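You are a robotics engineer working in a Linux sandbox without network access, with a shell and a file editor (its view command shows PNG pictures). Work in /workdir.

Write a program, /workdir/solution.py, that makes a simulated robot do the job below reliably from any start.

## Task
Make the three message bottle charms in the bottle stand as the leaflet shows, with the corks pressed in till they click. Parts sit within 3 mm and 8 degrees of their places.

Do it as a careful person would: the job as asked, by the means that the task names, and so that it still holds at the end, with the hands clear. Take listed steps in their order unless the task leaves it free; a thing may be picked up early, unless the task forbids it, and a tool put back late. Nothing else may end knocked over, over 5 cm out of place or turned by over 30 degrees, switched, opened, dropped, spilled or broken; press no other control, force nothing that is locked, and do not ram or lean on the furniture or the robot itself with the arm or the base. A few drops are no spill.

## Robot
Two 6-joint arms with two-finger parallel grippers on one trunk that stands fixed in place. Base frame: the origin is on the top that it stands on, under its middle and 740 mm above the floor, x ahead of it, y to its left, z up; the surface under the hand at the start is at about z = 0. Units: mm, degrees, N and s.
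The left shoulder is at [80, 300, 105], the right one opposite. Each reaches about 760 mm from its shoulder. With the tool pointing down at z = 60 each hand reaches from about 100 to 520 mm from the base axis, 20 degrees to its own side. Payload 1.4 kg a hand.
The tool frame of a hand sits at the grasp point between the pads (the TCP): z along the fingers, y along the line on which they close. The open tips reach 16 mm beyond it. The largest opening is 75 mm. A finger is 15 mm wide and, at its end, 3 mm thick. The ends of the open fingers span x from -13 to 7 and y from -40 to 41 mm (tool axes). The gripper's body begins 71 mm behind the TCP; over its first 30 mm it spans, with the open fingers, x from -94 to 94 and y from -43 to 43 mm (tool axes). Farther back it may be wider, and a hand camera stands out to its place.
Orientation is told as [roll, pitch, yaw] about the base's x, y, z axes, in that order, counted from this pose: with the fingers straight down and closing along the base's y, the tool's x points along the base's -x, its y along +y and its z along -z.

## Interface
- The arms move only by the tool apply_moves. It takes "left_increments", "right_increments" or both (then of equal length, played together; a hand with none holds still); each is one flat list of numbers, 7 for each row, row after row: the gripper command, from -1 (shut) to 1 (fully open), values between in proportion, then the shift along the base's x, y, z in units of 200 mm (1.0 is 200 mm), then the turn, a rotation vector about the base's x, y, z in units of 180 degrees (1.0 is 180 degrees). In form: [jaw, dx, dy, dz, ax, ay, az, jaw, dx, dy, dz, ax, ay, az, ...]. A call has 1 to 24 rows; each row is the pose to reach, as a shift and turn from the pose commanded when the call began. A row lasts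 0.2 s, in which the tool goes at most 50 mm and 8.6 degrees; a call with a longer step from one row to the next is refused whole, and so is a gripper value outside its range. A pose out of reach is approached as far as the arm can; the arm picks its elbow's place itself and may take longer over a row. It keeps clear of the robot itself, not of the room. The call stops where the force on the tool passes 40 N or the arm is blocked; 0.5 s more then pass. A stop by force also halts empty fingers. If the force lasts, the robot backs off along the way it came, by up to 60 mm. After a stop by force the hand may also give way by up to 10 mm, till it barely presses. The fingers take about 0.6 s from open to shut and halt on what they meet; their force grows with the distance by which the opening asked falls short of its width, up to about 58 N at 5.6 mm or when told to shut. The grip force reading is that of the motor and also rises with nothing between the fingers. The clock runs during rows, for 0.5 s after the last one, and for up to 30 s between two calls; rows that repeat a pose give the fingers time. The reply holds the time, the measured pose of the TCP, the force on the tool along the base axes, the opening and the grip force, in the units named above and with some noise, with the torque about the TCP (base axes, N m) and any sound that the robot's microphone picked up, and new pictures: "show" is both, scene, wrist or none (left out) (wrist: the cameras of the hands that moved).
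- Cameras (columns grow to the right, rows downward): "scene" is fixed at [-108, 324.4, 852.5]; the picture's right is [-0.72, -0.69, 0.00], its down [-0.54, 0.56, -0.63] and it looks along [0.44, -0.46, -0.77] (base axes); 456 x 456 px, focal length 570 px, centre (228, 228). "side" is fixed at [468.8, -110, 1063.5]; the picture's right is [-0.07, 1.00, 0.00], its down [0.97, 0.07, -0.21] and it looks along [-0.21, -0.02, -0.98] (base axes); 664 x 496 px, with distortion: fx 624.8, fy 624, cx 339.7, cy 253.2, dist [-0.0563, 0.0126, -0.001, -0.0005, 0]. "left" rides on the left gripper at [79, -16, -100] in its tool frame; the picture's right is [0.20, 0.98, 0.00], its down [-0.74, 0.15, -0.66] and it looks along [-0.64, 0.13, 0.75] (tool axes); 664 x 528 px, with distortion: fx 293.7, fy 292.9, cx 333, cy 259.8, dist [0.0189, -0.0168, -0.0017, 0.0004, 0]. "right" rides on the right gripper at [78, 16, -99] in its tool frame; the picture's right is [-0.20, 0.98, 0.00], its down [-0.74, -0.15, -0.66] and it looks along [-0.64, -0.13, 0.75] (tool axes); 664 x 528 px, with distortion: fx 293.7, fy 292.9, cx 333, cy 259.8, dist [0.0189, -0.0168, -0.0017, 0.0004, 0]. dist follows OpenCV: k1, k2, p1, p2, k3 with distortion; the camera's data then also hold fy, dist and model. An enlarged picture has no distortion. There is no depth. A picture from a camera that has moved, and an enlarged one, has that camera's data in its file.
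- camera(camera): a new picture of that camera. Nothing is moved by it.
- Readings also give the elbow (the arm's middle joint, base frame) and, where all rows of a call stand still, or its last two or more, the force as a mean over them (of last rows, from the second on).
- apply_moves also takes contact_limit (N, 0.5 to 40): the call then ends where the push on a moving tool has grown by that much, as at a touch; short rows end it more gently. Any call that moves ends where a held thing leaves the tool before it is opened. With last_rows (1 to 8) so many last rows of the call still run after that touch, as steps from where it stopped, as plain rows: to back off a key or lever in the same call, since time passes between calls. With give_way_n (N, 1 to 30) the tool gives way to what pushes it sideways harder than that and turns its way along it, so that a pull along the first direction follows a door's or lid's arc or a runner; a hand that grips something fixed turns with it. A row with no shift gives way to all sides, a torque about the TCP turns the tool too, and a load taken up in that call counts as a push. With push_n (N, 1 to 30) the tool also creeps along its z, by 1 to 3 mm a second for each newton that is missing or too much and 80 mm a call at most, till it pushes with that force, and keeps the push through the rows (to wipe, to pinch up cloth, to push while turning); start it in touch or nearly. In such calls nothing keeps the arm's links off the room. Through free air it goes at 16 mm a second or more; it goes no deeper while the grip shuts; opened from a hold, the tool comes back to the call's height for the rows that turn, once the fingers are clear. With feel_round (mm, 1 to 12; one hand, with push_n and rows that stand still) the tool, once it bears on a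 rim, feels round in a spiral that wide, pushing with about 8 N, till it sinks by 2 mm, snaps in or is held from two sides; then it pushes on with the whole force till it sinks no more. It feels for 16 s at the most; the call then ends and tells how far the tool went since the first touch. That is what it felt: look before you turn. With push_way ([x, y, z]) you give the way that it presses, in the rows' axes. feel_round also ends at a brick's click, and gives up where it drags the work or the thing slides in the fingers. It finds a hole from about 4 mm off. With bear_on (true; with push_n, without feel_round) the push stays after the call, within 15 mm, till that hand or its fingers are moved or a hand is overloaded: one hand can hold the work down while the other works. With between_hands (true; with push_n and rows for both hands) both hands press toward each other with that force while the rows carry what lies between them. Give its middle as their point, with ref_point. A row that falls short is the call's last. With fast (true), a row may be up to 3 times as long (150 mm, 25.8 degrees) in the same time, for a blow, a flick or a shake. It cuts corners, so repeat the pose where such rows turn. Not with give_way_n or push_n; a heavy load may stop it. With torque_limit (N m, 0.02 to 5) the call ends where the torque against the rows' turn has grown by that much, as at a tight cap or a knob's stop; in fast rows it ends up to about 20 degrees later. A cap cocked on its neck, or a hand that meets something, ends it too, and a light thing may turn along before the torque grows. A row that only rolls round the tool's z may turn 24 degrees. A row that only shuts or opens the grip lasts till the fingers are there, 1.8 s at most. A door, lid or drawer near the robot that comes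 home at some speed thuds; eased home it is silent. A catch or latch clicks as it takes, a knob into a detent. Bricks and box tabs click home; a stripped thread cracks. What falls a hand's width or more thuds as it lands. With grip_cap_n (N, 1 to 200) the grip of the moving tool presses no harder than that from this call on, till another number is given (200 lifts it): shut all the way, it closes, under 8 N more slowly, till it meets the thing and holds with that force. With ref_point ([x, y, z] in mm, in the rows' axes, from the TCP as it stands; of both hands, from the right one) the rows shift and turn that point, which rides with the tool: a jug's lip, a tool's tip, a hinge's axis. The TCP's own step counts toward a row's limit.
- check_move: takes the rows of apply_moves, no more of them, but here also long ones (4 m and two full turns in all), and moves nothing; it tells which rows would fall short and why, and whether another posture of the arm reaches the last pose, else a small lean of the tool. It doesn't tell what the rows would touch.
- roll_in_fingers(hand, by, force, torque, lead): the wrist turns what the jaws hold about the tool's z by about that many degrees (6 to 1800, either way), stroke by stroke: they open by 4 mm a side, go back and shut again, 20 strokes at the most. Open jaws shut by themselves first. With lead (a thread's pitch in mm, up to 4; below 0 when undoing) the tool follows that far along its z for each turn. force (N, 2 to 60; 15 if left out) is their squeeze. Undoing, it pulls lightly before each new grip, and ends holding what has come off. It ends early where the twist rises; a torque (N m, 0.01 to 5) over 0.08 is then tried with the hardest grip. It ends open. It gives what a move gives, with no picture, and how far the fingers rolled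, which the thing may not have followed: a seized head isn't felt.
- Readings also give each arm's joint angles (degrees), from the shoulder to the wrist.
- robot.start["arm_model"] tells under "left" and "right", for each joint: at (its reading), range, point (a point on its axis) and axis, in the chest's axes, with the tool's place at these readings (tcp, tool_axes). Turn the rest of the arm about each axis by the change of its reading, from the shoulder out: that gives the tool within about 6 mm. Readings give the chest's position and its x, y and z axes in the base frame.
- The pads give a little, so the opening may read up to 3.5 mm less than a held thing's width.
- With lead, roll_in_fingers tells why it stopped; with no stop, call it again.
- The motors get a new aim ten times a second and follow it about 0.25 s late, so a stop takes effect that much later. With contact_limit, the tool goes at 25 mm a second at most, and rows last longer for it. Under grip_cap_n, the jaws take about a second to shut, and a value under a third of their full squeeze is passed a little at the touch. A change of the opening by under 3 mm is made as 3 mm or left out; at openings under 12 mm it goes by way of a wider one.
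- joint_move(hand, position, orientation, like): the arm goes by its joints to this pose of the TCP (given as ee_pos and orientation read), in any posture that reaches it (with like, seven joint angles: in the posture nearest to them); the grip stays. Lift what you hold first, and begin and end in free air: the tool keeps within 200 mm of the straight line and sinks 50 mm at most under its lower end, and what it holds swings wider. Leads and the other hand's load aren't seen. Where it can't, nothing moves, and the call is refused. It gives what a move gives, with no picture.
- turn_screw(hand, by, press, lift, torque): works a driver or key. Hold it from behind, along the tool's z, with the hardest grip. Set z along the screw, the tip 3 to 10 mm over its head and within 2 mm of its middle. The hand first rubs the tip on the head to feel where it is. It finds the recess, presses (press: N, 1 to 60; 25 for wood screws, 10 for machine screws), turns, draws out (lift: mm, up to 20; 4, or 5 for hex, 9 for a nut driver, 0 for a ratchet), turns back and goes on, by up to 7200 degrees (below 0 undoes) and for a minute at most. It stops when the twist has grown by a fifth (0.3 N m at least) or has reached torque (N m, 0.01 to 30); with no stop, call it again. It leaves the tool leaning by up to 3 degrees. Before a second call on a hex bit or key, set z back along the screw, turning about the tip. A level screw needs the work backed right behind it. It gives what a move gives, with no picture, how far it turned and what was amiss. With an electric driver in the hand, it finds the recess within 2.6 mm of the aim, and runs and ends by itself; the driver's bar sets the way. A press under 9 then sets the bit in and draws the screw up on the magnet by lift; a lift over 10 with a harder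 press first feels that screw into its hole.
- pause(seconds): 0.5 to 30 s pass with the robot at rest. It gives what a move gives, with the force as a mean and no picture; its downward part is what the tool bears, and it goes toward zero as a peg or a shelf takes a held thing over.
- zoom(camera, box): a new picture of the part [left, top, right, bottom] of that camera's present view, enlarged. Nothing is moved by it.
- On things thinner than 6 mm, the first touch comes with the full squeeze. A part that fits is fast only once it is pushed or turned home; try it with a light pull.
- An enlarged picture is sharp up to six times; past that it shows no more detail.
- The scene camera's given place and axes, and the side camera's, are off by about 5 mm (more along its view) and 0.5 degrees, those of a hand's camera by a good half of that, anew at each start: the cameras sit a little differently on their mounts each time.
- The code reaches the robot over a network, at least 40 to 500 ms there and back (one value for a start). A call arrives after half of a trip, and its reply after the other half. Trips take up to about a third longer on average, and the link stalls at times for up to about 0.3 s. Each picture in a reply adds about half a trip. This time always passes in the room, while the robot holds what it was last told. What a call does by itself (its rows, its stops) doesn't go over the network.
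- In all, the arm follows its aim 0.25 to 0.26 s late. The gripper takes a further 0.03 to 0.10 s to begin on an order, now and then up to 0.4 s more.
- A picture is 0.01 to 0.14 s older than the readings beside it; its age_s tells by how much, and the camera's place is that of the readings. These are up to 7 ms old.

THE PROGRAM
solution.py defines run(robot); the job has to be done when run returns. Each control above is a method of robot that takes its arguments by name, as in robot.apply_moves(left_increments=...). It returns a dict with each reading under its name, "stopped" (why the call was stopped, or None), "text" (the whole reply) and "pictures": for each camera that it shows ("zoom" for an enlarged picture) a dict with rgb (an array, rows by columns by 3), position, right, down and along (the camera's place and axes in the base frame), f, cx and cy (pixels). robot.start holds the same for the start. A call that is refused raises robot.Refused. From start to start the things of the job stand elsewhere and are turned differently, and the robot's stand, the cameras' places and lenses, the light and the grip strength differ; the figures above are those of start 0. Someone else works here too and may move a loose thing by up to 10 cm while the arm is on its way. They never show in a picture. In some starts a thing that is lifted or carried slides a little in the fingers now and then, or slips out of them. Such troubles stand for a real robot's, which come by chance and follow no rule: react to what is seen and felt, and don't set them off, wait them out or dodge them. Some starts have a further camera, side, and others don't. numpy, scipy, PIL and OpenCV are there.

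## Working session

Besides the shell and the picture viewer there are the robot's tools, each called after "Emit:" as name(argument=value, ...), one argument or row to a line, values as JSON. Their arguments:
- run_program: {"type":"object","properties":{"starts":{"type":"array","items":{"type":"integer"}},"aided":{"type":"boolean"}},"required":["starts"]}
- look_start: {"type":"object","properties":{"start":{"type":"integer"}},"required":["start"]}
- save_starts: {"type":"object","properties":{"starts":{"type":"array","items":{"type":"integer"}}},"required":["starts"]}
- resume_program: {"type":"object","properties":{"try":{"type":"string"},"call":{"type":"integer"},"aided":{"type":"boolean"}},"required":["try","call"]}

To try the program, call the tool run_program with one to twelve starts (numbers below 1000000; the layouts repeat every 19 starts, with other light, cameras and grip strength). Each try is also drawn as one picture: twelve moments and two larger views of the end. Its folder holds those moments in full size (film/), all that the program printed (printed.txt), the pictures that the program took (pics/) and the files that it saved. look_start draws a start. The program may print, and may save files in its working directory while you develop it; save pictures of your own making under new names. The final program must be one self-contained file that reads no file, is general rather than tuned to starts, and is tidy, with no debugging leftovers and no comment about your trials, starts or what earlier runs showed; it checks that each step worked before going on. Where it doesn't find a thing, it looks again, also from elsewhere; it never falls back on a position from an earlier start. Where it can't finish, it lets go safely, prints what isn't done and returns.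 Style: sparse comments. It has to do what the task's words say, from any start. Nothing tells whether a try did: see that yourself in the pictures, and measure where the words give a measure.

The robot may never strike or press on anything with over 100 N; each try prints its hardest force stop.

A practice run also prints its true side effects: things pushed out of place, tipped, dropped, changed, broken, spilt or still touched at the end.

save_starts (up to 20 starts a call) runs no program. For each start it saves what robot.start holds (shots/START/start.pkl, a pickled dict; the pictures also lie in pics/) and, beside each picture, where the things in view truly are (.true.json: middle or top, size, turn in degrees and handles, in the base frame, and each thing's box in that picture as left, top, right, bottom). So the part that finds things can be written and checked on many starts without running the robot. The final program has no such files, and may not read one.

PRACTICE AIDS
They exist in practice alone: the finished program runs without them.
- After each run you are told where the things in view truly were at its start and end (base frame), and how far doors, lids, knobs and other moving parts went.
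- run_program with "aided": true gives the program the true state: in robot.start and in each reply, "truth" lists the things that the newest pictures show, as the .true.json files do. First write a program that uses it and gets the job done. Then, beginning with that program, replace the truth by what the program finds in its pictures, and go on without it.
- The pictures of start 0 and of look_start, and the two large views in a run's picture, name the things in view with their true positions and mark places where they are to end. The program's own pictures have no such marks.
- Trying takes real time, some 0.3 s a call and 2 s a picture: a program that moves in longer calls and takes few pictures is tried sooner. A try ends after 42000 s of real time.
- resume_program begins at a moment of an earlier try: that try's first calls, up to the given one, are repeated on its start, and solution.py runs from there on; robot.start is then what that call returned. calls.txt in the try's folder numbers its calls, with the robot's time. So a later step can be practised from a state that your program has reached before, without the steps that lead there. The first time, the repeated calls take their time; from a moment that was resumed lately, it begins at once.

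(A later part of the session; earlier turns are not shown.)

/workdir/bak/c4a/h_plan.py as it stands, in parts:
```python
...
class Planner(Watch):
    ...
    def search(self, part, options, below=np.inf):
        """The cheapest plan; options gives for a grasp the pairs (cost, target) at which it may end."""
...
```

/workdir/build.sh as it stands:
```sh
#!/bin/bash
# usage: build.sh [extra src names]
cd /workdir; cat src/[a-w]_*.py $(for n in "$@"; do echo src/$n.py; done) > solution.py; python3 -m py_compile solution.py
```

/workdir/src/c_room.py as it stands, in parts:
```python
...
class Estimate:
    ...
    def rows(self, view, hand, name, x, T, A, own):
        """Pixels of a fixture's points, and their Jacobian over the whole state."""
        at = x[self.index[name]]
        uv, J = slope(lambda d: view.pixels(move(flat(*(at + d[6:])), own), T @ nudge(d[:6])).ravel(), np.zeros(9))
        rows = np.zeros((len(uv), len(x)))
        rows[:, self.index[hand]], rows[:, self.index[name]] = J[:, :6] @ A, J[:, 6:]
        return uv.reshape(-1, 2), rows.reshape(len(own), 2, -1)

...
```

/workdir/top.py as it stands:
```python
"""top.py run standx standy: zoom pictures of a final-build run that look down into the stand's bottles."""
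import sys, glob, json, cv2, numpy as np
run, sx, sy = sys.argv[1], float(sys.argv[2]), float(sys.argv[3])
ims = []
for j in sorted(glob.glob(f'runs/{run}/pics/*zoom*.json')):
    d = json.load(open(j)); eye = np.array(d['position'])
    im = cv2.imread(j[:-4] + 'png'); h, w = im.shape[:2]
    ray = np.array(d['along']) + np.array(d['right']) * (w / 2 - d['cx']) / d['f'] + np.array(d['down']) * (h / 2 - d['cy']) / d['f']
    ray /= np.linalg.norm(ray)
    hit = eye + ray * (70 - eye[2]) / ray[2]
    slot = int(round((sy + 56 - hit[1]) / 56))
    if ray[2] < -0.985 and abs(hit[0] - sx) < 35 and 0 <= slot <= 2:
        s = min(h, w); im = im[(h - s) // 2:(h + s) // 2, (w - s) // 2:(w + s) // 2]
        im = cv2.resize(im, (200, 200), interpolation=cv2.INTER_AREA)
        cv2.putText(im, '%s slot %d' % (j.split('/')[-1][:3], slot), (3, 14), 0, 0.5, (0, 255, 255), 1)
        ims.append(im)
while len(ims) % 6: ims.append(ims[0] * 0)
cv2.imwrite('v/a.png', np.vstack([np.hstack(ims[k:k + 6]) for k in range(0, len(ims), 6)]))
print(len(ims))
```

```bash
cd /workdir && tail -32 runs/070_start728/log.txt | cut -c1-170
```

```text
[2 467s] look v0 right [-56. -24.  13.  82. -14. 110.] ['sc'] inno [0.89 1.56]
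[4 473s] look v1 right [ 19.  -8.   6.  72. -23.  80.] ['bo'] inno [2.83 1.03]
[7 481s] look v2 right [   7.   -9.   16.   81.   17. -112.] ['sc', 'st'] inno [4.41 2.24]
[9 484s] look v3 right [ 70. -16.  27.  84.  27. -91.] ['bo', 'sc', 'st'] inno [1.63 0.55]
[11 487s] look v4 right [-24.  23. -17.  83.  24. -48.] ['sc'] inno [0.74 0.1 ]
[15 494s] look v5 left [-70.  -4.  -0.  83. -24. 111.] ['bo', 'st'] inno [5.46 2.72]
[17 498s] look v6 left [-53.  -2.  -6.  84. -19.  35.] ['bo'] inno [2.74 0.17]
[19 502s] look v7 left [-25.  12. -16.  82.  28. -54.] ['bo'] inno [2.34 0.23]
[21 504s] look v8 left [ -25.   14.   -9.   75.   17. -101.] ['bo'] inno [1.27 0.14]
[24 509s] look v9 right [ -3.  -4.  22.  84. -15.  45.] ['sc', 'st'] inno [2.14 0.17]
[25 510s] PEER 1 v10 slant 1 ['bottle', 'cork']
[25 510s] follow f0 cork [ 212.1 -212.2   75.4] [-0.04 -0.19  0.98]  err [ 0.3 -0.1 -0.6] tilt 11/12
[25 510s]   eyelet 89.0 0.88
[26 511s]   jaw 34 {} 33.6 0.0
[28 514s] look v11 right [ 31. -21.  29.  75.  -9. -46.] ['bo', 'st'] inno [0.81 0.18]
[29 515s] follow f1 cork [ 211.9 -211.7   76.7] [-0.03 -0.19  0.98]  err [0.2 0.4 0.7] tilt 11/12
[29 515s]    seated [ 211.9 -211.7   76.7] err [0.2 0.4 0.7] tilt 11/12
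[30 516s] NOT f2 cork [134.8 -74.2  13.2] [-0.94  0.35  0.03] q0.16 c0.26 m0.017 k-0.7 err [-73.4 -73.  -14.8] tilt 88/90
[31 518s] NOT f3 cork [147.2 -82.    3.8] [-0.86 -0.5   0.02] q0.11 c0.32 m0.043 k-1.0 err [-61.  -80.9 -24.2] tilt 89/90
[32 519s] NOT f4 cork [ 226.6 -272.8   31.4] [-0.2   0.98  0.  ] q0.19 c0.51 m0.005 k-1.0 err [ 14.9 -60.6 -44.6] tilt 90/12
[33 520s]   line right left [ 0.09 -0.12  0.57] 0.34 F [ 1.1 -0.7 -0.1] w 33.6
[34 521s]   line right left [ 0.56 -0.14  0.17] 0.34 F [0.6 0.4 0.7] w 33.6
[35 521s]   line right left [-0.43 -0.62  1.76] 0.30 F [1.1 1.2 0.2] w 33.6
[36 522s]   line right left [ 0.16 -0.4   0.37] 0.21 F [1.4 0.7 2.6] w 33.6
[37 523s]   jaw 0 {'grip_cap_n': 25} 18.4 21.6
[38 526s]   line right left [-0.76 -0.81 -1.18] 0.31 F [-0.9 -0.7  0.2] w 18.4
[39 527s]   jaw 34 {} 34.4 0.0
[42 530s] look v16 right [ 70.  -8.  24.  85.  13. -60.] ['bo', 'st'] inno [1.13 0.26]
[43 531s] PEER 1 v17 slant 1 ['bottle', 'cork']
[43 531s] follow f5 cork [ 214.1 -199.6   76.4] [0.   0.01 1.  ]  err [ 0.5 -0.5  0.4] tilt 0/0
[43 531s]   eyelet 90.8 0.91
[44 533s] END
```

```bash
cd /workdir && python3 - <<'EOF'
import glob, re, collections
C = collections.Counter(); rows = []
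for f in sorted(glob.glob('runs/0[3-6]*/log.txt')):
    L = open(f).read().split('\n')
    pushes = []
    for i, l in enumerate(L):
        m = re.search(r'push (\d+) F \[(.*?)\] z ([\d.]+) (snapped)?', l)
        if m: pushes.append((int(m.group(1)), bool(m.group(4)), m.group(2)))
        if 'eased' in l and pushes:
            top = pushes[0][0] == 12
            C['top' if top else 'grip', pushes[-1][0], len(pushes), pushes[-1][1]] += 1
            if top: rows.append((f.split('/')[1], pushes[-1]))
            pushes = []
        if 'TROUBLE' in l and 'cork' in l: C['T', re.sub(r'.*cork \d ', '', l)] += 1
        m = re.search(r'follow f\d+ cork \[(.*?)\] \[(.*?)\].*tilt (\d+)/(\d+)', l)
        if m and float(m.group(1).split()[2]) > 70 and int(m.group(4)) > 2: print(f.split('/')[1], l[:140])
for k in sorted(C, key=str): print(k, C[k])
print(rows[-40:])
EOF
grep -h "Mishap" runs/0[5-6]*/printed.txt | sort | uniq -c | sort -rn
```

```text
032_start90 [786 938s] follow f1 cork [ 207.9 -298.    76.2] [-0.12  0.01  0.99]  err [ 0.  -0.1  0.2] tilt 7/8
032_start90 [790 943s] follow f2 cork [ 208.2 -298.2   76.7] [-0.13  0.01  0.99]  err [ 0.3 -0.4  0.7] tilt 7/8
('T', '[780 1402s] TROUBLE align 1 a cork does not show in the stand') 1
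('T', '[786 1407s] TROUBLE align 1 a cork does not show in the stand') 1
('T', 'no room to take the cork') 3
('T', 'the cork does not show where it was') 2
('T', 'the cork does not stand in its bottle') 2
('T', 'the cork has slid in the fingers') 1
('T', 'the cork sits badly in the fingers') 5
('T', 'the fingers missed the cork') 1
('T', 'the right arm was stopped: stopped in row 10 (right hand): the held thing left the tool; the commanded pose is now the measured one') 1
('T', 'the stand was not found again') 5
('grip', 10, 1, True) 15
('grip', 15, 2, True) 54
('grip', 20, 3, True) 61
('grip', 24, 4, False) 15
('grip', 24, 4, True) 35
('top', 12, 1, True) 1
('top', 20, 2, True) 3
('top', 26, 3, True) 7
('top', 30, 4, True) 1
[('030_start88', (26, True, '-0.1 -0.7 24.4')), ('030_start93', (26, True, '-2.1  0.8 24. ')), ('030_start94', (30, True, '-0.4  0.2 29.8')), ('056_start609', (26, True, '-0.8  0.6 24.4')), ('057_start612', (26, True, '-0.9 -3.8 24.4')), ('057_start612', (12, True, ' 2.3  0.  10.7')), ('057_start612', (20, True, '-1.4  1.4 17.8')), ('057_start617', (26, True, ' 0.7 -0.3 24.9')), ('057_start618', (26, True, '-0.8 -1.1 25.1')), ('057_start623', (26, True, ' 0.8 -0.5 24.6')), ('067_start703', (20, True, ' 2.2  1.4 18.2')), ('067_start703', (20, True, ' 2.4  1.1 18.6'))]
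      6 Mishap: the teal pearl is not in the stand.
      5 Mishap: no loose cork was found.
      3 Mishap: the cork does not show where it was.
      2 Mishap: the cork sits badly in the fingers.
      1 Mishap: the right arm was stopped: stopped in row 6 (right hand): the held thing left the tool; the commanded pose is now the measured one.
      1 Mishap: the right arm was stopped: stopped in row 5 (right hand): the held thing left the tool; the commanded pose is now the measured one.
      1 Mishap: the left arm was stopped: stopped in row 21 (left hand): the held thing left the tool; the commanded pose is now the measured one.
      1 Mishap: the cork is not in the stand.
      1 Mishap: no way to take the pink pearl.
      1 Mishap: no room to take the cork.
```

```bash
cd /workdir && for f in $(grep -l "does not stand in its bottle" runs/0*/log.txt); do echo "== $f"; grep -B22 -A6 "does not stand in its bottle" $f | grep -v "jaw\|seated" | cut -c1-150; done | head -120
```

```text
== runs/066_start701/log.txt
[500 667s] follow f100 bottle [ 313.6 -197.1   40.9] [0.   0.01 1.  ]  err [-0.   1.3 -0.1] tilt 0/0
[501 669s]   line right left [-1.87 -0.44  4.64] 0.42 F [-0.1  0.4  1. ] w 18.4
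[502 670s]   line right left [-1.2   2.02  1.78] 0.78 F [-0.1 -0.2  0.5] w 18.4
[503 671s] look v174 right [23.  8.  9. 70. -3. -6.] ['bo', 'sc', 'st'] inno [0.44 0.18]
[504 672s] gauge f101 cork [ 312.2 -194.8   97.2] [ 0.01 -0.01  1.  ] q0.70 at [-0.6  0.4 12.1] ax [-0. -0. -1.] err [ 0.6 -0.5  0.2] tilt 1/1
[504 672s]   eyelet -90.9 0.93
[504 672s] NOFOLLOW f102 bottle [ 313.6 -196.9   41. ] [-0.  0.  1.]  err [-6.   6.5 -1. ] tilt 0/18
[505 674s]   line right left [ 0.05  1.42 -1.28] 0.80 F [-0.2  0.3  1.2] w 18.4
[506 675s]   line right left [ 0.04  0.45 -0.38] 0.81 F [0.5 0.9 1. ] w 18.4
[507 677s]   line right left [-1.2  -0.38  1.75] 0.71 F [1.4 0.6 2.5] w 18.4
[509 682s]   push 10 F [1.5 1.4 9.3] z 90.0 
[510 686s]   push 15 F [ 1.1  1.1 15.2] z 88.9 
[511 689s]   push 20 F [ 0.1  0.6 19.9] z 88.1 
[512 693s]   push 24 F [-0.6  0.4 24. ] z 87.5 
[513 696s]   line right left [ 0.08 -0.36  5.57] 0.42 F [-4.8 -1.1  9. ] w 18.1
[513 696s]   eased F [-4.8 -1.1  9. ] z 89.1
[515 700s]   command off [-2.8 -0.2 10.9]
[516 701s] look v176 right [22.  8.  6. 73. -2. -7.] ['bo', 'sc', 'st'] inno [0.58 0.19]
[517 702s] NOFOLLOW f103 cork [ 313.6 -196.9   77. ] [-0.  0.  1.]  err [ -1.4 -54.5   1. ] tilt 0/0
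[517 702s] TROUBLE install cork 1 the cork does not stand in its bottle
[517 702s] BEGIN install cork 2 clock 718.5
[519 704s] look v178 right [ 50.  42. -42.  80.   8.  34.] ['bo'] inno [1.46 0.43]
[520 707s] seen f104 cork [348.1  30.   19.2] [-0.77 -0.64 -0.01] q0.99 c0.92 m0.057 k1.0 err [-1.2 -0.5  1.2] tilt 91/90
[520 709s] PLAN cork [349.  30.  18.] [-0.77 -0.64 -0.  ] right up cost 59 at [ 0.   0.  13.5] lean -44 open 27.5 fab 190 2s
--
[632 850s]   eyelet -90.3 0.89
[632 850s] NOFOLLOW f129 bottle [ 313.7 -196.8   41. ] [-0.  0.  1.]  err [-6.   4.5 -2. ] tilt 0/16
[633 851s]   line right left [ 0.07 -0.37  0.94] 0.16 F [2.  1.  0.1] w 18.6
[634 852s]   line right left [ 0.02 -0.22  0.81] 0.24 F [3.3 0.9 2.1] w 18.6
[635 853s] look v218 right [16.  6. 12. 69. -2. 42.] ['bo', 'sc', 'st'] inno [0.34 0.09]
[636 854s] gauge f130 cork [ 313.5 -196.7   96.2] [ 0. -0.  1.] q0.68 at [-1.6  0.3 10.9] ax [ 0. -0. -1.] err [-0.2 -0.5  0.2] tilt 0/0
[636 854s]   eyelet -90.2 0.90
[636 854s] NOFOLLOW f131 bottle [ 313.7 -196.8   41. ] [-0.  0.  1.]  err [-6.   4.5 -2. ] tilt 0/16
[637 855s]   line right left [0.24 0.25 0.95] 0.25 F [-0.3  0.5  1.4] w 18.6
[638 856s]   line right left [-0.13  0.34  0.42] 0.33 F [-1.1  0.3  1. ] w 18.6
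[639 858s]   line right left [-1.53 -0.42  1.68] 0.14 F [-0.6 -0.6  1.4] w 18.6
[641 864s]   push 10 F [ 1.3 -0.3  9.4] z 88.3 
[642 869s]   push 15 F [ 1.   0.  10.9] z 66.7 
[643 873s]   push 20 F [-0.5  0.  10.9] z 45.3 
[644 878s]   push 24 F [-0.3 -1.2 22.8] z 43.8 
[645 882s]   line right left [ 0.38 -0.65  5.48] 0.12 F [-5.7 -1.7  7.2] w 18.6
[645 882s]   eased F [-5.7 -1.7  7.2] z 45.2
[647 886s]   command off [-17.1   0.1   8.7]
[648 886s] look v220 right [16.  8. 17. 63. -3. 43.] ['sc', 'st'] inno [0.36 0.17]
[649 887s] NOFOLLOW f132 cork [ 313.7 -196.8   77. ] [0. 0. 1.]  err [15.  -5.7 41. ] tilt 0/0
[649 887s] TROUBLE install cork 1 the cork does not stand in its bottle
[650 888s] BEGIN install cork 1 clock 898.9
[652 890s] look v222 right [23.  2.  0. 80.  9. 38.] ['bo', 'sc', 'st'] inno [1.06 0.36]
[653 891s] NOT f133 cork [ 318.5 -200.5   76.9] [0.02 0.   1.  ] q-0.03 c0.00 m0.042 k-2.0 err [19.8 -9.4 40.9] tilt 1/0
[655 893s] look v224 right [31. -5.  7. 75. 18. 45.] ['bo', 'sc', 'st'] inno [0.2  0.04]
[656 894s] NOT f134 cork [ 315.1 -197.2   77.4] [0.23 0.97 0.05] q-0.08 c0.00 m0.031 k-2.0 err [16.4 -6.1 41.4] tilt 87/0
[658 896s] look v226 right [ 23. -14.   6.  83.  -0.  22.] ['bo', 'sc', 'st'] inno [0.68 0.19]
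```

```bash
cd /workdir && python3 - <<'EOF'
import glob, re, collections
C = collections.Counter()
for f in sorted(glob.glob('runs/0[3-6]*/log.txt')):
    for l in open(f):
        m = re.search(r'(follow|NOFOLLOW) f\d+ bottle \[(.*?)\] \[(.*?)\].*tilt (\d+)/(\d+)', l)
        if m and 39 < float(m.group(2).split()[2]) < 43:
            C[m.group(1), min(int(m.group(5)), 5)] += 1
            if int(m.group(5)) > 2: print(f.split('/')[1], l[:130].strip())
print(sorted(C.items()))
EOF
```

```text
066_start701 [504 672s] NOFOLLOW f102 bottle [ 313.6 -196.9   41. ] [-0.  0.  1.]  err [-6.   6.5 -1. ] tilt 0/18
066_start701 [629 846s] NOFOLLOW f127 bottle [ 313.7 -196.8   41. ] [-0.  0.  1.]  err [-6.   4.5 -2. ] tilt 0/16
066_start701 [632 850s] NOFOLLOW f129 bottle [ 313.7 -196.8   41. ] [-0.  0.  1.]  err [-6.   4.5 -2. ] tilt 0/16
066_start701 [636 854s] NOFOLLOW f131 bottle [ 313.7 -196.8   41. ] [-0.  0.  1.]  err [-6.   4.5 -2. ] tilt 0/16
066_start701 [689 942s] NOFOLLOW f143 bottle [ 313.6 -196.8   41. ] [-0.  0.  1.]  err [-7.   0.5 -2. ] tilt 0/16
066_start701 [692 946s] NOFOLLOW f145 bottle [ 313.6 -196.8   41. ] [-0.  0.  1.]  err [-7.   0.5 -2. ] tilt 0/16
066_start701 [696 950s] NOFOLLOW f147 bottle [ 313.6 -196.8   41. ] [-0.  0.  1.]  err [-7.   0.5 -2. ] tilt 0/16
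[(('NOFOLLOW', 0), 20), (('NOFOLLOW', 5), 7), (('follow', 0), 605)]
```

```bash
cd /workdir && ./build.sh && python3 wrapl.py; cp -r src bak/c15a; cp solution.py bak/final5.py; grep -c "" solution.py; grep -n "truth\|DEV\|pickle" solution.py | head -3; python3 top.py 068_start727 217 -297; cp v/a.png v/b.png; python3 top.py 068_start735 217 -247; python3 - <<'EOF'
import cv2, numpy as np
a, b = cv2.imread('/workdir/v/b.png'), cv2.imread('/workdir/v/a.png')
cv2.imwrite('/workdir/v/c.png', cv2.resize(np.vstack([a, b]), None, fx=0.8, fy=0.8, interpolation=cv2.INTER_AREA))
EOF
```

```text
2570
18
18
```

Emit:
run_program(
  starts=[736,737,738,739,740,741,742,743,744,745,746,747],
)

```text
start 736: the program ran to its end; ended at 1041 s after 697 calls; force stops 0; side effects: none; picture: runs/071_start736/film.png
truly, at the start (base frame, mm): charm bottle middle [417.0, -26.0, 10.0], turned -88.0 degrees; pink glass pearl middle [192.0, -452.0, 15.0], turned 63.0 degrees; blue paper scroll middle [289.0, -589.0, 23.0], turned -18.0 degrees; charm bottle middle [374.0, -101.0, 37.0], turned 17.0 degrees; yellow glass pearl middle [347.0, -644.0, 15.0], turned -59.0 degrees; green paper scroll middle [351.0, -513.0, 23.0], turned 6.0 degrees; charm bottle middle [349.0, 136.0, 10.0], turned 169.0 degrees; teal glass pearl middle [257.0, -485.0, 15.0], turned 93.0 degrees; red paper scroll middle [379.0, -535.0, 23.0], turned -84.0 degrees; cork stopper middle [340.0, -233.0, 10.0], turned -78.0 degrees; cork stopper middle [459.0, 58.0, 10.0], turned 10.0 degrees; cork stopper middle [238.0, -203.0, 10.0], turned -91.0 degrees; black glass pearl middle [207.0, -527.0, 18.0], turned -90.0 degrees; scroll board middle [257.0, -552.0, 9.0], turned -90.0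 degrees; floral fabric middle [287.0, 230.0, 23.0], its own corners [[220.0, 320.0, 5.0], [161.0, 224.0, 0.0], [297.0, 142.0, 24.0], [409.0, 142.0, 2.0]], 22% lying open; purple paper scroll middle [317.0, -577.0, 23.0], turned -90.0 degrees
truly, at the end (base frame, mm): charm bottle middle [217.0, -297.0, 41.0], turned 20.0 degrees; pink glass pearl middle [217.0, -240.0, 22.0], turned 137.0 degrees; blue paper scroll middle [218.0, -241.0, 43.0], turned 42.0 degrees; charm bottle middle [217.0, -241.0, 41.0], turned -21.0 degrees; yellow glass pearl middle [216.0, -298.0, 22.0], turned -53.0 degrees; green paper scroll middle [217.0, -297.0, 43.0], turned 29.0 degrees; charm bottle middle [217.0, -353.0, 41.0], turned -28.0 degrees; teal glass pearl middle [217.0, -353.0, 22.0], turned 123.0 degrees; red paper scroll middle [217.0, -352.0, 43.0], turned -72.0 degrees; cork stopper middle [217.0, -297.0, 76.0], turned -92.0 degrees; cork stopper middle [217.0, -353.0, 76.0], turned 90.0 degrees; cork stopper middle [217.0, -241.0, 76.0], turned -87.0 degrees; floral fabric middle [287.0, 230.0, 23.0], its own corners [[220.0, 320.0, 5.0], [161.0, 224.0, 0.0], [296.0, 143.0, 24.0], [410.0, 142.0, 2.0]], 23% lying open; bottle stand middle [217.0, -297.0, 11.0], turned -90.0 degrees; bottle charm leaflet middle [526.0, -302.0, 133.0], turned -91.0 degrees

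start 737: the program ran to its end; ended at 798 s after 591 calls; force stops 0; side effects: none; picture: runs/071_start737/film.png
truly, at the start (base frame, mm): charm bottle middle [329.0, 154.0, 37.0], turned 102.0 degrees; pink glass pearl middle [398.0, -587.0, 7.0], turned 11.0 degrees; blue paper scroll middle [394.0, -313.0, 6.0], turned 0.0 degrees; charm bottle middle [339.0, 20.0, 37.0], turned 148.0 degrees; yellow glass pearl middle [372.0, -505.0, 15.0], turned 161.0 degrees; green paper scroll middle [370.0, -379.0, 23.0], turned 45.0 degrees; charm bottle middle [518.0, 112.0, 10.0], turned 90.0 degrees; teal glass pearl middle [454.0, -404.0, 15.0], turned -55.0 degrees; red paper scroll middle [329.0, -344.0, 23.0], turned -27.0 degrees; cork stopper middle [483.0, 138.0, 10.0], turned 112.0 degrees; cork stopper middle [496.0, 45.0, 10.0], turned 26.0 degrees; cork stopper middle [345.0, 85.0, 18.0], turned -120.0 degrees; floral fabric middle [387.0, 330.0, 24.0], its own corners [[320.0, 420.0, 5.0], [261.0, 324.0, 0.0], [400.0, 241.0, 26.0], [510.0, 243.0, 1.0]], 23% lying open; bottle stand middle [317.0, -197.0, 11.0], turned -90.0 degrees; black glass pearl middle [307.0, -427.0, 18.0], turned -90.0 degrees; scroll board middle [357.0, -452.0, 9.0], turned -90.0 degrees
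truly, at the end (base frame, mm): charm bottle middle [317.0, -197.0, 41.0], turned 63.0 degrees; pink glass pearl middle [318.0, -141.0, 22.0], turned 154.0 degrees; blue paper scroll middle [316.0, -141.0, 43.0], turned -36.0 degrees; charm bottle middle [317.0, -141.0, 41.0], turned 139.0 degrees; yellow glass pearl middle [317.0, -196.0, 22.0], turned -147.0 degrees; green paper scroll middle [316.0, -197.0, 43.0], turned 74.0 degrees; charm bottle middle [317.0, -253.0, 41.0], turned 43.0 degrees; teal glass pearl middle [318.0, -253.0, 22.0], turned -31.0 degrees; red paper scroll middle [317.0, -252.0, 43.0], turned -6.0 degrees; cork stopper middle [317.0, -253.0, 76.0], turned 92.0 degrees; cork stopper middle [317.0, -197.0, 76.0], turned -88.0 degrees; cork stopper middle [317.0, -141.0, 76.0], turned 87.0 degrees; floral fabric middle [387.0, 330.0, 24.0], its own corners [[320.0, 420.0, 5.0], [261.0, 324.0, 0.0], [400.0, 241.0, 26.0], [510.0, 243.0, 1.0]], 23% lying open; black glass pearl middle [307.0, -427.0, 18.0], turned -90.0 degrees; bottle stand middle [317.0, -197.0, 11.0], turned -90.0 degrees

start 738: the program ran to its end; ended at 884 s after 595 calls; force stops 0; side effects: none; picture: runs/071_start738/film.png
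truly, at the start (base frame, mm): charm bottle middle [539.0, 150.0, 10.0], turned -89.0 degrees; pink glass pearl middle [354.0, -515.0, 15.0], turned 86.0 degrees; blue paper scroll middle [324.0, -487.0, 23.0], turned -176.0 degrees; charm bottle middle [328.0, -59.0, 37.0], turned 165.0 degrees; yellow glass pearl middle [454.0, -583.0, 7.0], turned -40.0 degrees; green paper scroll middle [346.0, -390.0, 23.0], turned -26.0 degrees; charm bottle middle [320.0, 192.0, 29.0], turned -21.0 degrees; teal glass pearl middle [433.0, -525.0, 15.0], turned -134.0 degrees; red paper scroll middle [467.0, -339.0, 23.0], turned 36.0 degrees; cork stopper middle [472.0, 77.0, 18.0], turned -1.0 degrees; cork stopper middle [539.0, 78.0, 10.0], turned -136.0 degrees; cork stopper middle [382.0, -10.0, 18.0], turned 129.0 degrees; floral fabric middle [387.0, 330.0, 24.0], its own corners [[320.0, 420.0, 5.0], [261.0, 324.0, 0.0], [400.0, 241.0, 26.0], [510.0, 243.0, 1.0]], 23% lying open; black glass pearl middle [293.0, -407.0, 18.0], turned -89.0 degrees; scroll board middle [343.0, -431.0, 9.0], turned -89.0 degrees; purple paper scroll middle [404.0, -455.0, 23.0], turned -89.0 degrees
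truly, at the end (base frame, mm): charm bottle middle [317.0, -253.0, 41.0], turned -83.0 degrees; pink glass pearl middle [317.0, -141.0, 22.0], turned 161.0 degrees; blue paper scroll middle [316.0, -140.0, 43.0], turned -106.0 degrees; charm bottle middle [317.0, -141.0, 41.0], turned 158.0 degrees; yellow glass pearl middle [316.0, -197.0, 22.0], turned 126.0 degrees; green paper scroll middle [318.0, -197.0, 43.0], turned 8.0 degrees; charm bottle middle [317.0, -197.0, 41.0], turned -52.0 degrees; teal glass pearl middle [318.0, -254.0, 22.0], turned -108.0 degrees; red paper scroll middle [317.0, -252.0, 43.0], turned 56.0 degrees; cork stopper middle [317.0, -197.0, 76.0], turned 92.0 degrees; cork stopper middle [317.0, -253.0, 76.0], turned 90.0 degrees; cork stopper middle [317.0, -141.0, 76.0], turned -90.0 degrees; black glass pearl middle [293.0, -406.0, 18.0], turned -89.0 degrees; bottle stand middle [317.0, -197.0, 11.0], turned -90.0 degrees; floral fabric middle [387.0, 330.0, 24.0], its own corners [[320.0, 420.0, 5.0], [261.0, 324.0, 0.0], [400.0, 241.0, 26.0], [510.0, 243.0, 1.0]], 23% lying open; scroll board middle [344.0, -430.0, 9.0], turned -89.0 degrees

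start 739: the program ran to its end; ended at 784 s after 596 calls; force stops 0; side effects: none; picture: runs/071_start739/film.png
truly, at the start (base frame, mm): charm bottle middle [500.0, -47.0, 10.0], turned 90.0 degrees; pink glass pearl middle [449.0, -587.0, 7.0], turned 3.0 degrees; blue paper scroll middle [478.0, -372.0, 23.0], turned 0.0 degrees; charm bottle middle [456.0, -15.0, 37.0], turned 95.0 degrees; yellow glass pearl middle [466.0, -548.0, 15.0], turned -68.0 degrees; green paper scroll middle [386.0, -621.0, 15.0], turned 116.0 degrees; charm bottle middle [455.0, 70.0, 37.0], turned -106.0 degrees; teal glass pearl middle [367.0, -351.0, 15.0], turned -58.0 degrees; red paper scroll middle [496.0, -477.0, 15.0], turned 129.0 degrees; cork stopper middle [350.0, 33.0, 18.0], turned 39.0 degrees; cork stopper middle [414.0, -74.0, 18.0], turned -145.0 degrees; cork stopper middle [335.0, -62.0, 18.0], turned 96.0 degrees; floral fabric middle [387.0, 330.0, 24.0], its own corners [[320.0, 420.0, 5.0], [261.0, 324.0, 0.0], [400.0, 241.0, 26.0], [510.0, 243.0, 1.0]], 23% lying open; black glass pearl middle [307.0, -427.0, 18.0], turned -90.0 degrees; scroll board middle [357.0, -452.0, 9.0], turned -90.0 degrees; purple paper scroll middle [417.0, -477.0, 23.0], turned -90.0 degrees
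truly, at the end (base frame, mm): charm bottle middle [317.0, -253.0, 41.0], turned 138.0 degrees; blue paper scroll middle [317.0, -142.0, 43.0], turned 46.0 degrees; charm bottle middle [317.0, -141.0, 41.0], turned 89.0 degrees; yellow glass pearl middle [316.0, -197.0, 22.0], turned 95.0 degrees; green paper scroll middle [317.0, -198.0, 43.0], turned -174.0 degrees; charm bottle middle [317.0, -197.0, 41.0], turned -123.0 degrees; teal glass pearl middle [317.0, -254.0, 22.0], turned -35.0 degrees; red paper scroll middle [317.0, -252.0, 43.0], turned 157.0 degrees; cork stopper middle [317.0, -253.0, 76.0], turned 87.0 degrees; cork stopper middle [317.0, -197.0, 76.0], turned -90.0 degrees; cork stopper middle [317.0, -141.0, 76.0], turned 88.0 degrees; black glass pearl middle [307.0, -427.0, 18.0], turned -90.0 degrees; bottle stand middle [317.0, -197.0, 11.0], turned -90.0 degrees; floral fabric middle [387.0, 330.0, 24.0], its own corners [[320.0, 420.0, 5.0], [261.0, 324.0, 0.0], [400.0, 241.0, 26.0], [510.0, 243.0, 1.0]], 23% lying open
Mishap: the cork does not show where it was.

start 740: the program ran to its end; ended at 918 s after 642 calls; force stops 0; side effects: none; picture: runs/071_start740/film.png
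truly, at the start (base frame, mm): charm bottle middle [335.0, -146.0, 10.0], turned 178.0 degrees; pink glass pearl middle [202.0, -394.0, 15.0], turned 117.0 degrees; blue paper scroll middle [393.0, -374.0, 15.0], turned 6.0 degrees; charm bottle middle [382.0, 102.0, 10.0], turned -100.0 degrees; yellow glass pearl middle [255.0, -569.0, 15.0], turned 38.0 degrees; green paper scroll middle [375.0, -635.0, 15.0], turned -71.0 degrees; charm bottle middle [274.0, -93.0, 37.0], turned 88.0 degrees; teal glass pearl middle [238.0, -637.0, 7.0], turned -66.0 degrees; red paper scroll middle [319.0, -636.0, 15.0], turned 142.0 degrees; cork stopper middle [235.0, -18.0, 18.0], turned 19.0 degrees; cork stopper middle [205.0, -96.0, 18.0], turned 90.0 degrees; cork stopper middle [359.0, 55.0, 11.0], turned 4.0 degrees; bottle charm leaflet middle [523.0, -307.0, 133.0], turned -92.0 degrees; floral fabric middle [287.0, 280.0, 24.0], its own corners [[220.0, 370.0, 5.0], [161.0, 274.0, 0.0], [300.0, 191.0, 26.0], [410.0, 193.0, 1.0]], 23% lying open; bottle stand middle [217.0, -247.0, 11.0], turned -90.0 degrees; purple paper scroll middle [317.0, -527.0, 23.0], turned -90.0 degrees
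truly, at the end (base frame, mm): charm bottle middle [217.0, -303.0, 41.0], turned 60.0 degrees; pink glass pearl middle [217.0, -190.0, 22.0], turned -139.0 degrees; blue paper scroll middle [217.0, -192.0, 43.0], turned 119.0 degrees; charm bottle middle [217.0, -248.0, 41.0], turned -76.0 degrees; yellow glass pearl middle [217.0, -248.0, 22.0], turned 114.0 degrees; green paper scroll middle [217.0, -249.0, 43.0], turned -26.0 degrees; charm bottle middle [217.0, -191.0, 41.0], turned 77.0 degrees; teal glass pearl middle [218.0, -304.0, 22.0], turned 10.0 degrees; red paper scroll middle [217.0, -303.0, 43.0], turned 172.0 degrees; cork stopper middle [217.0, -248.0, 76.0], turned -92.0 degrees; cork stopper middle [217.0, -191.0, 76.0], turned 88.0 degrees; cork stopper middle [217.0, -303.0, 76.0], turned 87.0 degrees; floral fabric middle [287.0, 280.0, 24.0], its own corners [[220.0, 370.0, 5.0], [161.0, 274.0, 0.0], [300.0, 191.0, 26.0], [410.0, 193.0, 1.0]], 23% lying open; bottle stand middle [217.0, -248.0, 11.0], turned -90.0 degrees; bottle charm leaflet middle [523.0, -307.0, 133.0], turned -92.0 degrees; black glass pearl middle [207.0, -477.0, 18.0], turned -90.0 degrees
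Mishap: the right arm was stopped: stopped in row 6 (right hand): the held thing left the tool; the commanded pose is now the measured one.

start 741: the program ran to its end; ended at 717 s after 552 calls; force stops 0; side effects: none; picture: runs/071_start741/film.png
truly, at the start (base frame, mm): charm bottle middle [416.0, 93.0, 37.0], turned -47.0 degrees; pink glass pearl middle [470.0, -383.0, 15.0], turned 142.0 degrees; blue paper scroll middle [360.0, -462.0, 23.0], turned -90.0 degrees; charm bottle middle [331.0, 181.0, 37.0], turned -79.0 degrees; yellow glass pearl middle [403.0, -343.0, 15.0], turned 149.0 degrees; green paper scroll middle [477.0, -412.0, 23.0], turned -156.0 degrees; charm bottle middle [331.0, 110.0, 37.0], turned 0.0 degrees; teal glass pearl middle [389.0, -444.0, 15.0], turned -115.0 degrees; red paper scroll middle [373.0, -517.0, 23.0], turned -116.0 degrees; cork stopper middle [321.0, -46.0, 18.0], turned 30.0 degrees; cork stopper middle [391.0, -34.0, 18.0], turned 21.0 degrees; cork stopper middle [410.0, 163.0, 18.0], turned 0.0 degrees; floral fabric middle [387.0, 330.0, 24.0], its own corners [[320.0, 420.0, 5.0], [261.0, 324.0, 0.0], [400.0, 241.0, 26.0], [510.0, 243.0, 1.0]], 23% lying open; black glass pearl middle [309.0, -438.0, 18.0], turned -90.0 degrees; scroll board middle [359.0, -462.0, 9.0], turned -90.0 degrees; purple paper scroll middle [419.0, -487.0, 23.0], turned -90.0 degrees
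truly, at the end (base frame, mm): charm bottle middle [317.0, -197.0, 41.0], turned -68.0 degrees; pink glass pearl middle [318.0, -140.0, 22.0], turned 118.0 degrees; blue paper scroll middle [317.0, -142.0, 43.0], turned -28.0 degrees; charm bottle middle [317.0, -253.0, 41.0], turned -113.0 degrees; yellow glass pearl middle [316.0, -197.0, 22.0], turned -128.0 degrees; green paper scroll middle [318.0, -197.0, 43.0], turned -124.0 degrees; charm bottle middle [317.0, -141.0, 41.0], turned -25.0 degrees; teal glass pearl middle [318.0, -253.0, 22.0], turned -107.0 degrees; red paper scroll middle [316.0, -254.0, 43.0], turned -70.0 degrees; cork stopper middle [317.0, -141.0, 76.0], turned -93.0 degrees; cork stopper middle [317.0, -197.0, 76.0], turned -93.0 degrees; cork stopper middle [317.0, -253.0, 76.0], turned -93.0 degrees; floral fabric middle [387.0, 330.0, 24.0], its own corners [[320.0, 420.0, 5.0], [261.0, 324.0, 0.0], [400.0, 241.0, 26.0], [510.0, 243.0, 1.0]], 23% lying open; bottle stand middle [317.0, -197.0, 11.0], turned -90.0 degrees; black glass pearl middle [309.0, -438.0, 18.0], turned -90.0 degrees

start 742: the program ran to its end; ended at 739 s after 569 calls; force stops 0; side effects: none; picture: runs/071_start742/film.png
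truly, at the start (base frame, mm): charm bottle middle [451.0, -36.0, 37.0], turned 164.0 degrees; pink glass pearl middle [363.0, -413.0, 15.0], turned -123.0 degrees; blue paper scroll middle [459.0, -435.0, 23.0], turned 66.0 degrees; charm bottle middle [326.0, 144.0, 37.0], turned 7.0 degrees; yellow glass pearl middle [349.0, -319.0, 7.0], turned 35.0 degrees; green paper scroll middle [388.0, -456.0, 23.0], turned -97.0 degrees; charm bottle middle [341.0, 29.0, 37.0], turned 99.0 degrees; teal glass pearl middle [389.0, -365.0, 15.0], turned -63.0 degrees; red paper scroll middle [467.0, -375.0, 23.0], turned 155.0 degrees; cork stopper middle [476.0, 215.0, 10.0], turned -91.0 degrees; cork stopper middle [404.0, 143.0, 18.0], turned -83.0 degrees; cork stopper middle [378.0, 66.0, 18.0], turned -178.0 degrees; floral fabric middle [387.0, 330.0, 23.0], its own corners [[320.0, 420.0, 5.0], [261.0, 324.0, 0.0], [400.0, 241.0, 26.0], [513.0, 247.0, 2.0]], 23% lying open; bottle stand middle [317.0, -197.0, 11.0], turned -90.0 degrees; black glass pearl middle [307.0, -427.0, 18.0], turned -90.0 degrees; scroll board middle [357.0, -452.0, 9.0], turned -90.0 degrees
truly, at the end (base frame, mm): charm bottle middle [317.0, -141.0, 41.0], turned 165.0 degrees; pink glass pearl middle [318.0, -140.0, 22.0], turned -62.0 degrees; blue paper scroll middle [317.0, -142.0, 43.0], turned 120.0 degrees; charm bottle middle [317.0, -253.0, 41.0], turned -42.0 degrees; yellow glass pearl middle [317.0, -199.0, 22.0], turned 147.0 degrees; green paper scroll middle [317.0, -196.0, 43.0], turned -40.0 degrees; charm bottle middle [317.0, -197.0, 41.0], turned 71.0 degrees; teal glass pearl middle [318.0, -253.0, 22.0], turned -58.0 degrees; red paper scroll middle [317.0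, -254.0, 43.0], turned 179.0 degrees; cork stopper middle [317.0, -253.0, 76.0], turned -89.0 degrees; cork stopper middle [317.0, -197.0, 76.0], turned 87.0 degrees; cork stopper middle [317.0, -141.0, 76.0], turned -90.0 degrees; black glass pearl middle [307.0, -427.0, 18.0], turned -90.0 degrees; bottle stand middle [317.0, -197.0, 11.0], turned -90.0 degrees; floral fabric middle [387.0, 330.0, 23.0], its own corners [[320.0, 420.0, 5.0], [261.0, 324.0, 0.0], [401.0, 241.0, 26.0], [513.0, 248.0, 2.0]], 23% lying open; scroll board middle [357.0, -452.0, 9.0], turned -90.0 degrees

start 743: the program ran to its end; ended at 956 s after 592 calls; force stops 0; side effects: none; picture: runs/071_start743/film.png
truly, at the start (base frame, mm): charm bottle middle [326.0, 74.0, 37.0], turned -165.0 degrees; pink glass pearl middle [342.0, -504.0, 15.0], turned -151.0 degrees; blue paper scroll middle [372.0, -457.0, 23.0], turned -111.0 degrees; charm bottle middle [395.0, 163.0, 37.0], turned 124.0 degrees; yellow glass pearl middle [449.0, -421.0, 15.0], turned 20.0 degrees; green paper scroll middle [463.0, -318.0, 15.0], turned 128.0 degrees; charm bottle middle [344.0, -77.0, 29.0], turned -30.0 degrees; teal glass pearl middle [441.0, -563.0, 15.0], turned -48.0 degrees; red paper scroll middle [459.0, -378.0, 23.0], turned 135.0 degrees; cork stopper middle [442.0, 5.0, 18.0], turned -48.0 degrees; cork stopper middle [527.0, 93.0, 10.0], turned 157.0 degrees; cork stopper middle [316.0, 160.0, 18.0], turned -78.0 degrees; floral fabric middle [387.0, 330.0, 24.0], its own corners [[320.0, 420.0, 5.0], [261.0, 324.0, 0.0], [400.0, 241.0, 26.0], [510.0, 243.0, 1.0]], 23% lying open; black glass pearl middle [303.0, -430.0, 18.0], turned -89.0 degrees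; scroll board middle [353.0, -455.0, 9.0], turned -89.0 degrees; purple paper scroll middle [413.0, -479.0, 23.0], turned -89.0 degrees
truly, at the end (base frame, mm): charm bottle middle [317.0, -197.0, 41.0], turned 168.0 degrees; pink glass pearl middle [316.0, -142.0, 22.0], turned -83.0 degrees; blue paper scroll middle [318.0, -141.0, 43.0], turned -48.0 degrees; charm bottle middle [317.0, -253.0, 41.0], turned 78.0 degrees; yellow glass pearl middle [316.0, -198.0, 22.0], turned 20.0 degrees; green paper scroll middle [317.0, -196.0, 43.0], turned 149.0 degrees; charm bottle middle [317.0, -141.0, 41.0], turned -38.0 degrees; teal glass pearl middle [318.0, -253.0, 22.0], turned -1.0 degrees; red paper scroll middle [317.0, -254.0, 43.0], turned 156.0 degrees; cork stopper middle [317.0, -141.0, 76.0], turned 90.0 degrees; cork stopper middle [317.0, -253.0, 76.0], turned 88.0 degrees; cork stopper middle [317.0, -197.0, 76.0], turned 92.0 degrees; black glass pearl middle [303.0, -430.0, 18.0], turned -89.0 degrees; bottle stand middle [317.0, -197.0, 11.0], turned -90.0 degrees; floral fabric middle [387.0, 330.0, 24.0], its own corners [[320.0, 420.0, 5.0], [261.0, 324.0, 0.0], [400.0, 241.0, 26.0], [510.0, 243.0, 1.0]], 23% lying open

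start 744: the program ran to its end; ended at 1008 s after 575 calls; force stops 0; side effects: none; picture: runs/071_start744/film.png
truly, at the start (base frame, mm): charm bottle middle [406.0, 96.0, 37.0], turned 16.0 degrees; pink glass pearl middle [311.0, -494.0, 15.0], turned 169.0 degrees; blue paper scroll middle [334.0, -604.0, 23.0], turned -9.0 degrees; charm bottle middle [303.0, -101.0, 37.0], turned 3.0 degrees; yellow glass pearl middle [417.0, -532.0, 15.0], turned -23.0 degrees; green paper scroll middle [409.0, -405.0, 23.0], turned -129.0 degrees; charm bottle middle [375.0, 143.0, 29.0], turned 99.0 degrees; teal glass pearl middle [293.0, -405.0, 15.0], turned 140.0 degrees; red paper scroll middle [400.0, -469.0, 23.0], turned -69.0 degrees; cork stopper middle [252.0, -97.0, 18.0], turned 3.0 degrees; cork stopper middle [454.0, 86.0, 10.0], turned 45.0 degrees; cork stopper middle [323.0, 118.0, 18.0], turned -52.0 degrees; floral fabric middle [337.0, 280.0, 24.0], its own corners [[270.0, 370.0, 5.0], [211.0, 274.0, 0.0], [350.0, 191.0, 26.0], [460.0, 193.0, 1.0]], 23% lying open; bottle charm leaflet middle [578.0, -278.0, 133.0], turned -91.0 degrees; bottle stand middle [267.0, -247.0, 11.0], turned -90.0 degrees; purple paper scroll middle [373.0, -537.0, 23.0], turned -82.0 degrees
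truly, at the end (base frame, mm): charm bottle middle [267.0, -247.0, 41.0], turned -46.0 degrees; pink glass pearl middle [268.0, -192.0, 22.0], turned -123.0 degrees; blue paper scroll middle [267.0, -190.0, 43.0], turned 73.0 degrees; charm bottle middle [267.0, -191.0, 41.0], turned -7.0 degrees; yellow glass pearl middle [268.0, -246.0, 22.0], turned -84.0 degrees; green paper scroll middle [268.0, -248.0, 43.0], turned -100.0 degrees; charm bottle middle [267.0, -303.0, 41.0], turned -36.0 degrees; teal glass pearl middle [266.0, -303.0, 22.0], turned 162.0 degrees; red paper scroll middle [268.0, -303.0, 43.0], turned -45.0 degrees; cork stopper middle [267.0, -191.0, 76.0], turned 88.0 degrees; cork stopper middle [267.0, -303.0, 76.0], turned -92.0 degrees; cork stopper middle [267.0, -247.0, 76.0], turned 87.0 degrees; floral fabric middle [337.0, 280.0, 24.0], its own corners [[270.0, 370.0, 5.0], [211.0, 274.0, 0.0], [350.0, 191.0, 26.0], [460.0, 193.0, 1.0]], 23% lying open; bottle stand middle [267.0, -247.0, 11.0], turned -90.0 degrees

start 745: the program ran to its end; ended at 858 s after 588 calls; force stops 0; side effects: none; picture: runs/071_start745/film.png
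truly, at the start (base frame, mm): charm bottle middle [366.0, 124.0, 37.0], turned -101.0 degrees; pink glass pearl middle [349.0, -505.0, 15.0], turned -120.0 degrees; blue paper scroll middle [340.0, -400.0, 23.0], turned 4.0 degrees; charm bottle middle [313.0, 160.0, 37.0], turned 76.0 degrees; yellow glass pearl middle [450.0, -580.0, 15.0], turned -68.0 degrees; green paper scroll middle [323.0, -571.0, 23.0], turned 61.0 degrees; charm bottle middle [294.0, -38.0, 37.0], turned 78.0 degrees; teal glass pearl middle [467.0, -378.0, 15.0], turned 174.0 degrees; red paper scroll middle [361.0, -360.0, 23.0], turned -134.0 degrees; cork stopper middle [347.0, 32.0, 18.0], turned -150.0 degrees; cork stopper middle [470.0, 86.0, 18.0], turned -86.0 degrees; cork stopper middle [475.0, -8.0, 18.0], turned -70.0 degrees; floral fabric middle [387.0, 330.0, 24.0], its own corners [[320.0, 420.0, 5.0], [261.0, 324.0, 0.0], [400.0, 241.0, 26.0], [510.0, 243.0, 1.0]], 23% lying open; bottle stand middle [317.0, -197.0, 11.0], turned -90.0 degrees; black glass pearl middle [310.0, -445.0, 18.0], turned -99.0 degrees; scroll board middle [356.0, -477.0, 9.0], turned -99.0 degrees
truly, at the end (base frame, mm): charm bottle middle [317.0, -197.0, 41.0], turned -135.0 degrees; pink glass pearl middle [318.0, -140.0, 22.0], turned -44.0 degrees; blue paper scroll middle [316.0, -141.0, 43.0], turned 64.0 degrees; charm bottle middle [317.0, -253.0, 41.0], turned 25.0 degrees; yellow glass pearl middle [317.0, -196.0, 22.0], turned -119.0 degrees; green paper scroll middle [318.0, -198.0, 43.0], turned 129.0 degrees; charm bottle middle [317.0, -141.0, 41.0], turned -24.0 degrees; teal glass pearl middle [317.0, -252.0, 22.0], turned -171.0 degrees; red paper scroll middle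 [317.0, -253.0, 43.0], turned -109.0 degrees; cork stopper middle [317.0, -141.0, 76.0], turned 91.0 degrees; cork stopper middle [317.0, -253.0, 76.0], turned 88.0 degrees; cork stopper middle [317.0, -197.0, 76.0], turned -93.0 degrees; floral fabric middle [387.0, 330.0, 24.0], its own corners [[320.0, 420.0, 5.0], [261.0, 324.0, 0.0], [400.0, 241.0, 26.0], [510.0, 243.0, 1.0]], 23% lying open; bottle stand middle [317.0, -197.0, 11.0], turned -90.0 degrees; black glass pearl middle [310.0, -445.0, 18.0], turned -99.0 degrees
Mishap: the cork does not show where it was.

start 746: the program ran to its end; ended at 881 s after 634 calls; force stops 0; side effects: none; picture: runs/071_start746/film.png
truly, at the start (base frame, mm): charm bottle middle [240.0, -113.0, 37.0], turned 86.0 degrees; pink glass pearl middle [395.0, -498.0, 15.0], turned 166.0 degrees; blue paper scroll middle [377.0, -558.0, 23.0], turned -45.0 degrees; charm bottle middle [396.0, 0.0, 10.0], turned 86.0 degrees; yellow glass pearl middle [325.0, -677.0, 15.0], turned 142.0 degrees; green paper scroll middle [247.0, -417.0, 15.0], turned 69.0 degrees; charm bottle middle [349.0, -51.0, 37.0], turned 87.0 degrees; teal glass pearl middle [390.0, -663.0, 15.0], turned 27.0 degrees; red paper scroll middle [393.0, -615.0, 23.0], turned 12.0 degrees; cork stopper middle [239.0, 119.0, 10.0], turned -96.0 degrees; cork stopper middle [268.0, -153.0, 18.0], turned 166.0 degrees; cork stopper middle [335.0, 2.0, 18.0], turned -62.0 degrees; black glass pearl middle [222.0, -535.0, 18.0], turned -90.0 degrees; scroll board middle [272.0, -560.0, 9.0], turned -90.0 degrees; floral fabric middle [287.0, 230.0, 24.0], its own corners [[220.0, 320.0, 5.0], [161.0, 224.0, 0.0], [300.0,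 141.0, 26.0], [410.0, 143.0, 1.0]], 23% lying open; purple paper scroll middle [332.0, -584.0, 23.0], turned -90.0 degrees
truly, at the end (base frame, mm): charm bottle middle [217.0, -241.0, 41.0], turned 57.0 degrees; pink glass pearl middle [217.0, -242.0, 22.0], turned -138.0 degrees; blue paper scroll middle [218.0, -240.0, 43.0], turned 7.0 degrees; charm bottle middle [217.0, -353.0, 41.0], turned -46.0 degrees; yellow glass pearl middle [218.0, -298.0, 22.0], turned -156.0 degrees; green paper scroll middle [217.0, -297.0, 43.0], turned 86.0 degrees; charm bottle middle [217.0, -297.0, 41.0], turned 16.0 degrees; teal glass pearl middle [218.0, -353.0, 22.0], turned 169.0 degrees; red paper scroll middle [216.0, -352.0, 43.0], turned 22.0 degrees; cork stopper middle [217.0, -353.0, 76.0], turned -88.0 degrees; cork stopper middle [217.0, -241.0, 76.0], turned -91.0 degrees; cork stopper middle [217.0, -297.0, 76.0], turned -90.0 degrees; floral fabric middle [287.0, 230.0, 24.0], its own corners [[220.0, 320.0, 5.0], [161.0, 224.0, 0.0], [300.0, 141.0, 26.0], [410.0, 143.0, 1.0]], 23% lying open; bottle stand middle [217.0, -297.0, 11.0], turned -90.0 degrees; bottle charm leaflet middle [522.0, -180.0, 133.0], turned -91.0 degrees

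start 747: the program ran to its end; ended at 888 s after 585 calls; force stops 0; side effects: none; picture: runs/071_start747/film.png
truly, at the start (base frame, mm): charm bottle middle [387.0, 68.0, 37.0], turned 126.0 degrees; pink glass pearl middle [372.0, -318.0, 7.0], turned 53.0 degrees; blue paper scroll middle [264.0, -578.0, 23.0], turned -159.0 degrees; charm bottle middle [231.0, -76.0, 37.0], turned 50.0 degrees; yellow glass pearl middle [363.0, -383.0, 15.0], turned -80.0 degrees; green paper scroll middle [346.0, -479.0, 23.0], turned -160.0 degrees; charm bottle middle [265.0, -27.0, 37.0], turned -180.0 degrees; teal glass pearl middle [224.0, -361.0, 15.0], turned -153.0 degrees; red paper scroll middle [242.0, -501.0, 23.0], turned -178.0 degrees; cork stopper middle [302.0, 146.0, 18.0], turned -93.0 degrees; cork stopper middle [350.0, 202.0, 10.0], turned 87.0 degrees; cork stopper middle [257.0, 140.0, 18.0], turned -161.0 degrees; bottle charm leaflet middle [528.0, -257.0, 133.0], turned -91.0 degrees; floral fabric middle [287.0, 330.0, 24.0], its own corners [[220.0, 420.0, 5.0], [161.0, 324.0, 0.0], [300.0, 241.0, 26.0], [410.0, 243.0, 1.0]], 23% lying open; purple paper scroll middle [317.0, -492.0, 23.0], turned -91.0 degrees; bottle stand middle [217.0, -197.0, 11.0], turned -90.0 degrees
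truly, at the end (base frame, mm): charm bottle middle [218.0, -253.0, 41.0], turned 58.0 degrees; pink glass pearl middle [218.0, -140.0, 22.0], turned 150.0 degrees; blue paper scroll middle [216.0, -140.0, 43.0], turned -61.0 degrees; charm bottle middle [217.0, -141.0, 41.0], turned 50.0 degrees; yellow glass pearl middle [217.0, -196.0, 22.0], turned -26.0 degrees; green paper scroll middle [218.0, -197.0, 43.0], turned -89.0 degrees; charm bottle middle [217.0, -197.0, 41.0], turned 136.0 degrees; teal glass pearl middle [218.0, -253.0, 22.0], turned -152.0 degrees; red paper scroll middle [217.0, -254.0, 43.0], turned -131.0 degrees; cork stopper middle [217.0, -197.0, 76.0], turned -90.0 degrees; cork stopper middle [218.0, -253.0, 76.0], turned 90.0 degrees; cork stopper middle [217.0, -141.0, 76.0], turned -91.0 degrees; floral fabric middle [287.0, 330.0, 24.0], its own corners [[220.0, 420.0, 5.0], [161.0, 324.0, 0.0], [300.0, 241.0, 26.0], [410.0, 243.0, 1.0]], 23% lying open; bottle stand middle [217.0, -197.0, 11.0], turned -90.0 degrees; black glass pearl middle [208.0, -439.0, 18.0], turned -91.0 degrees; bottle charm leaflet middle [528.0, -257.0, 133.0], turned -91.0 degrees
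```

```bash
cd /workdir && python3 top.py 071_start739 317 -197; cp v/a.png v/d.png; python3 - <<'EOF'
import glob
for run in ('071_start739', '071_start745', '071_start740', '068_start728'):
    print(run, open(f'/workdir/runs/{run}/printed.txt').read().strip().split('\n')[0][:90])
EOF
```

```text
18
071_start739 Mishap: the cork does not show where it was.
071_start745 Mishap: the cork does not show where it was.
071_start740 Mishap: the right arm was stopped: stopped in row 6 (right hand): the held thing left the 
068_start728 Mishap: the cork does not show where it was.
```

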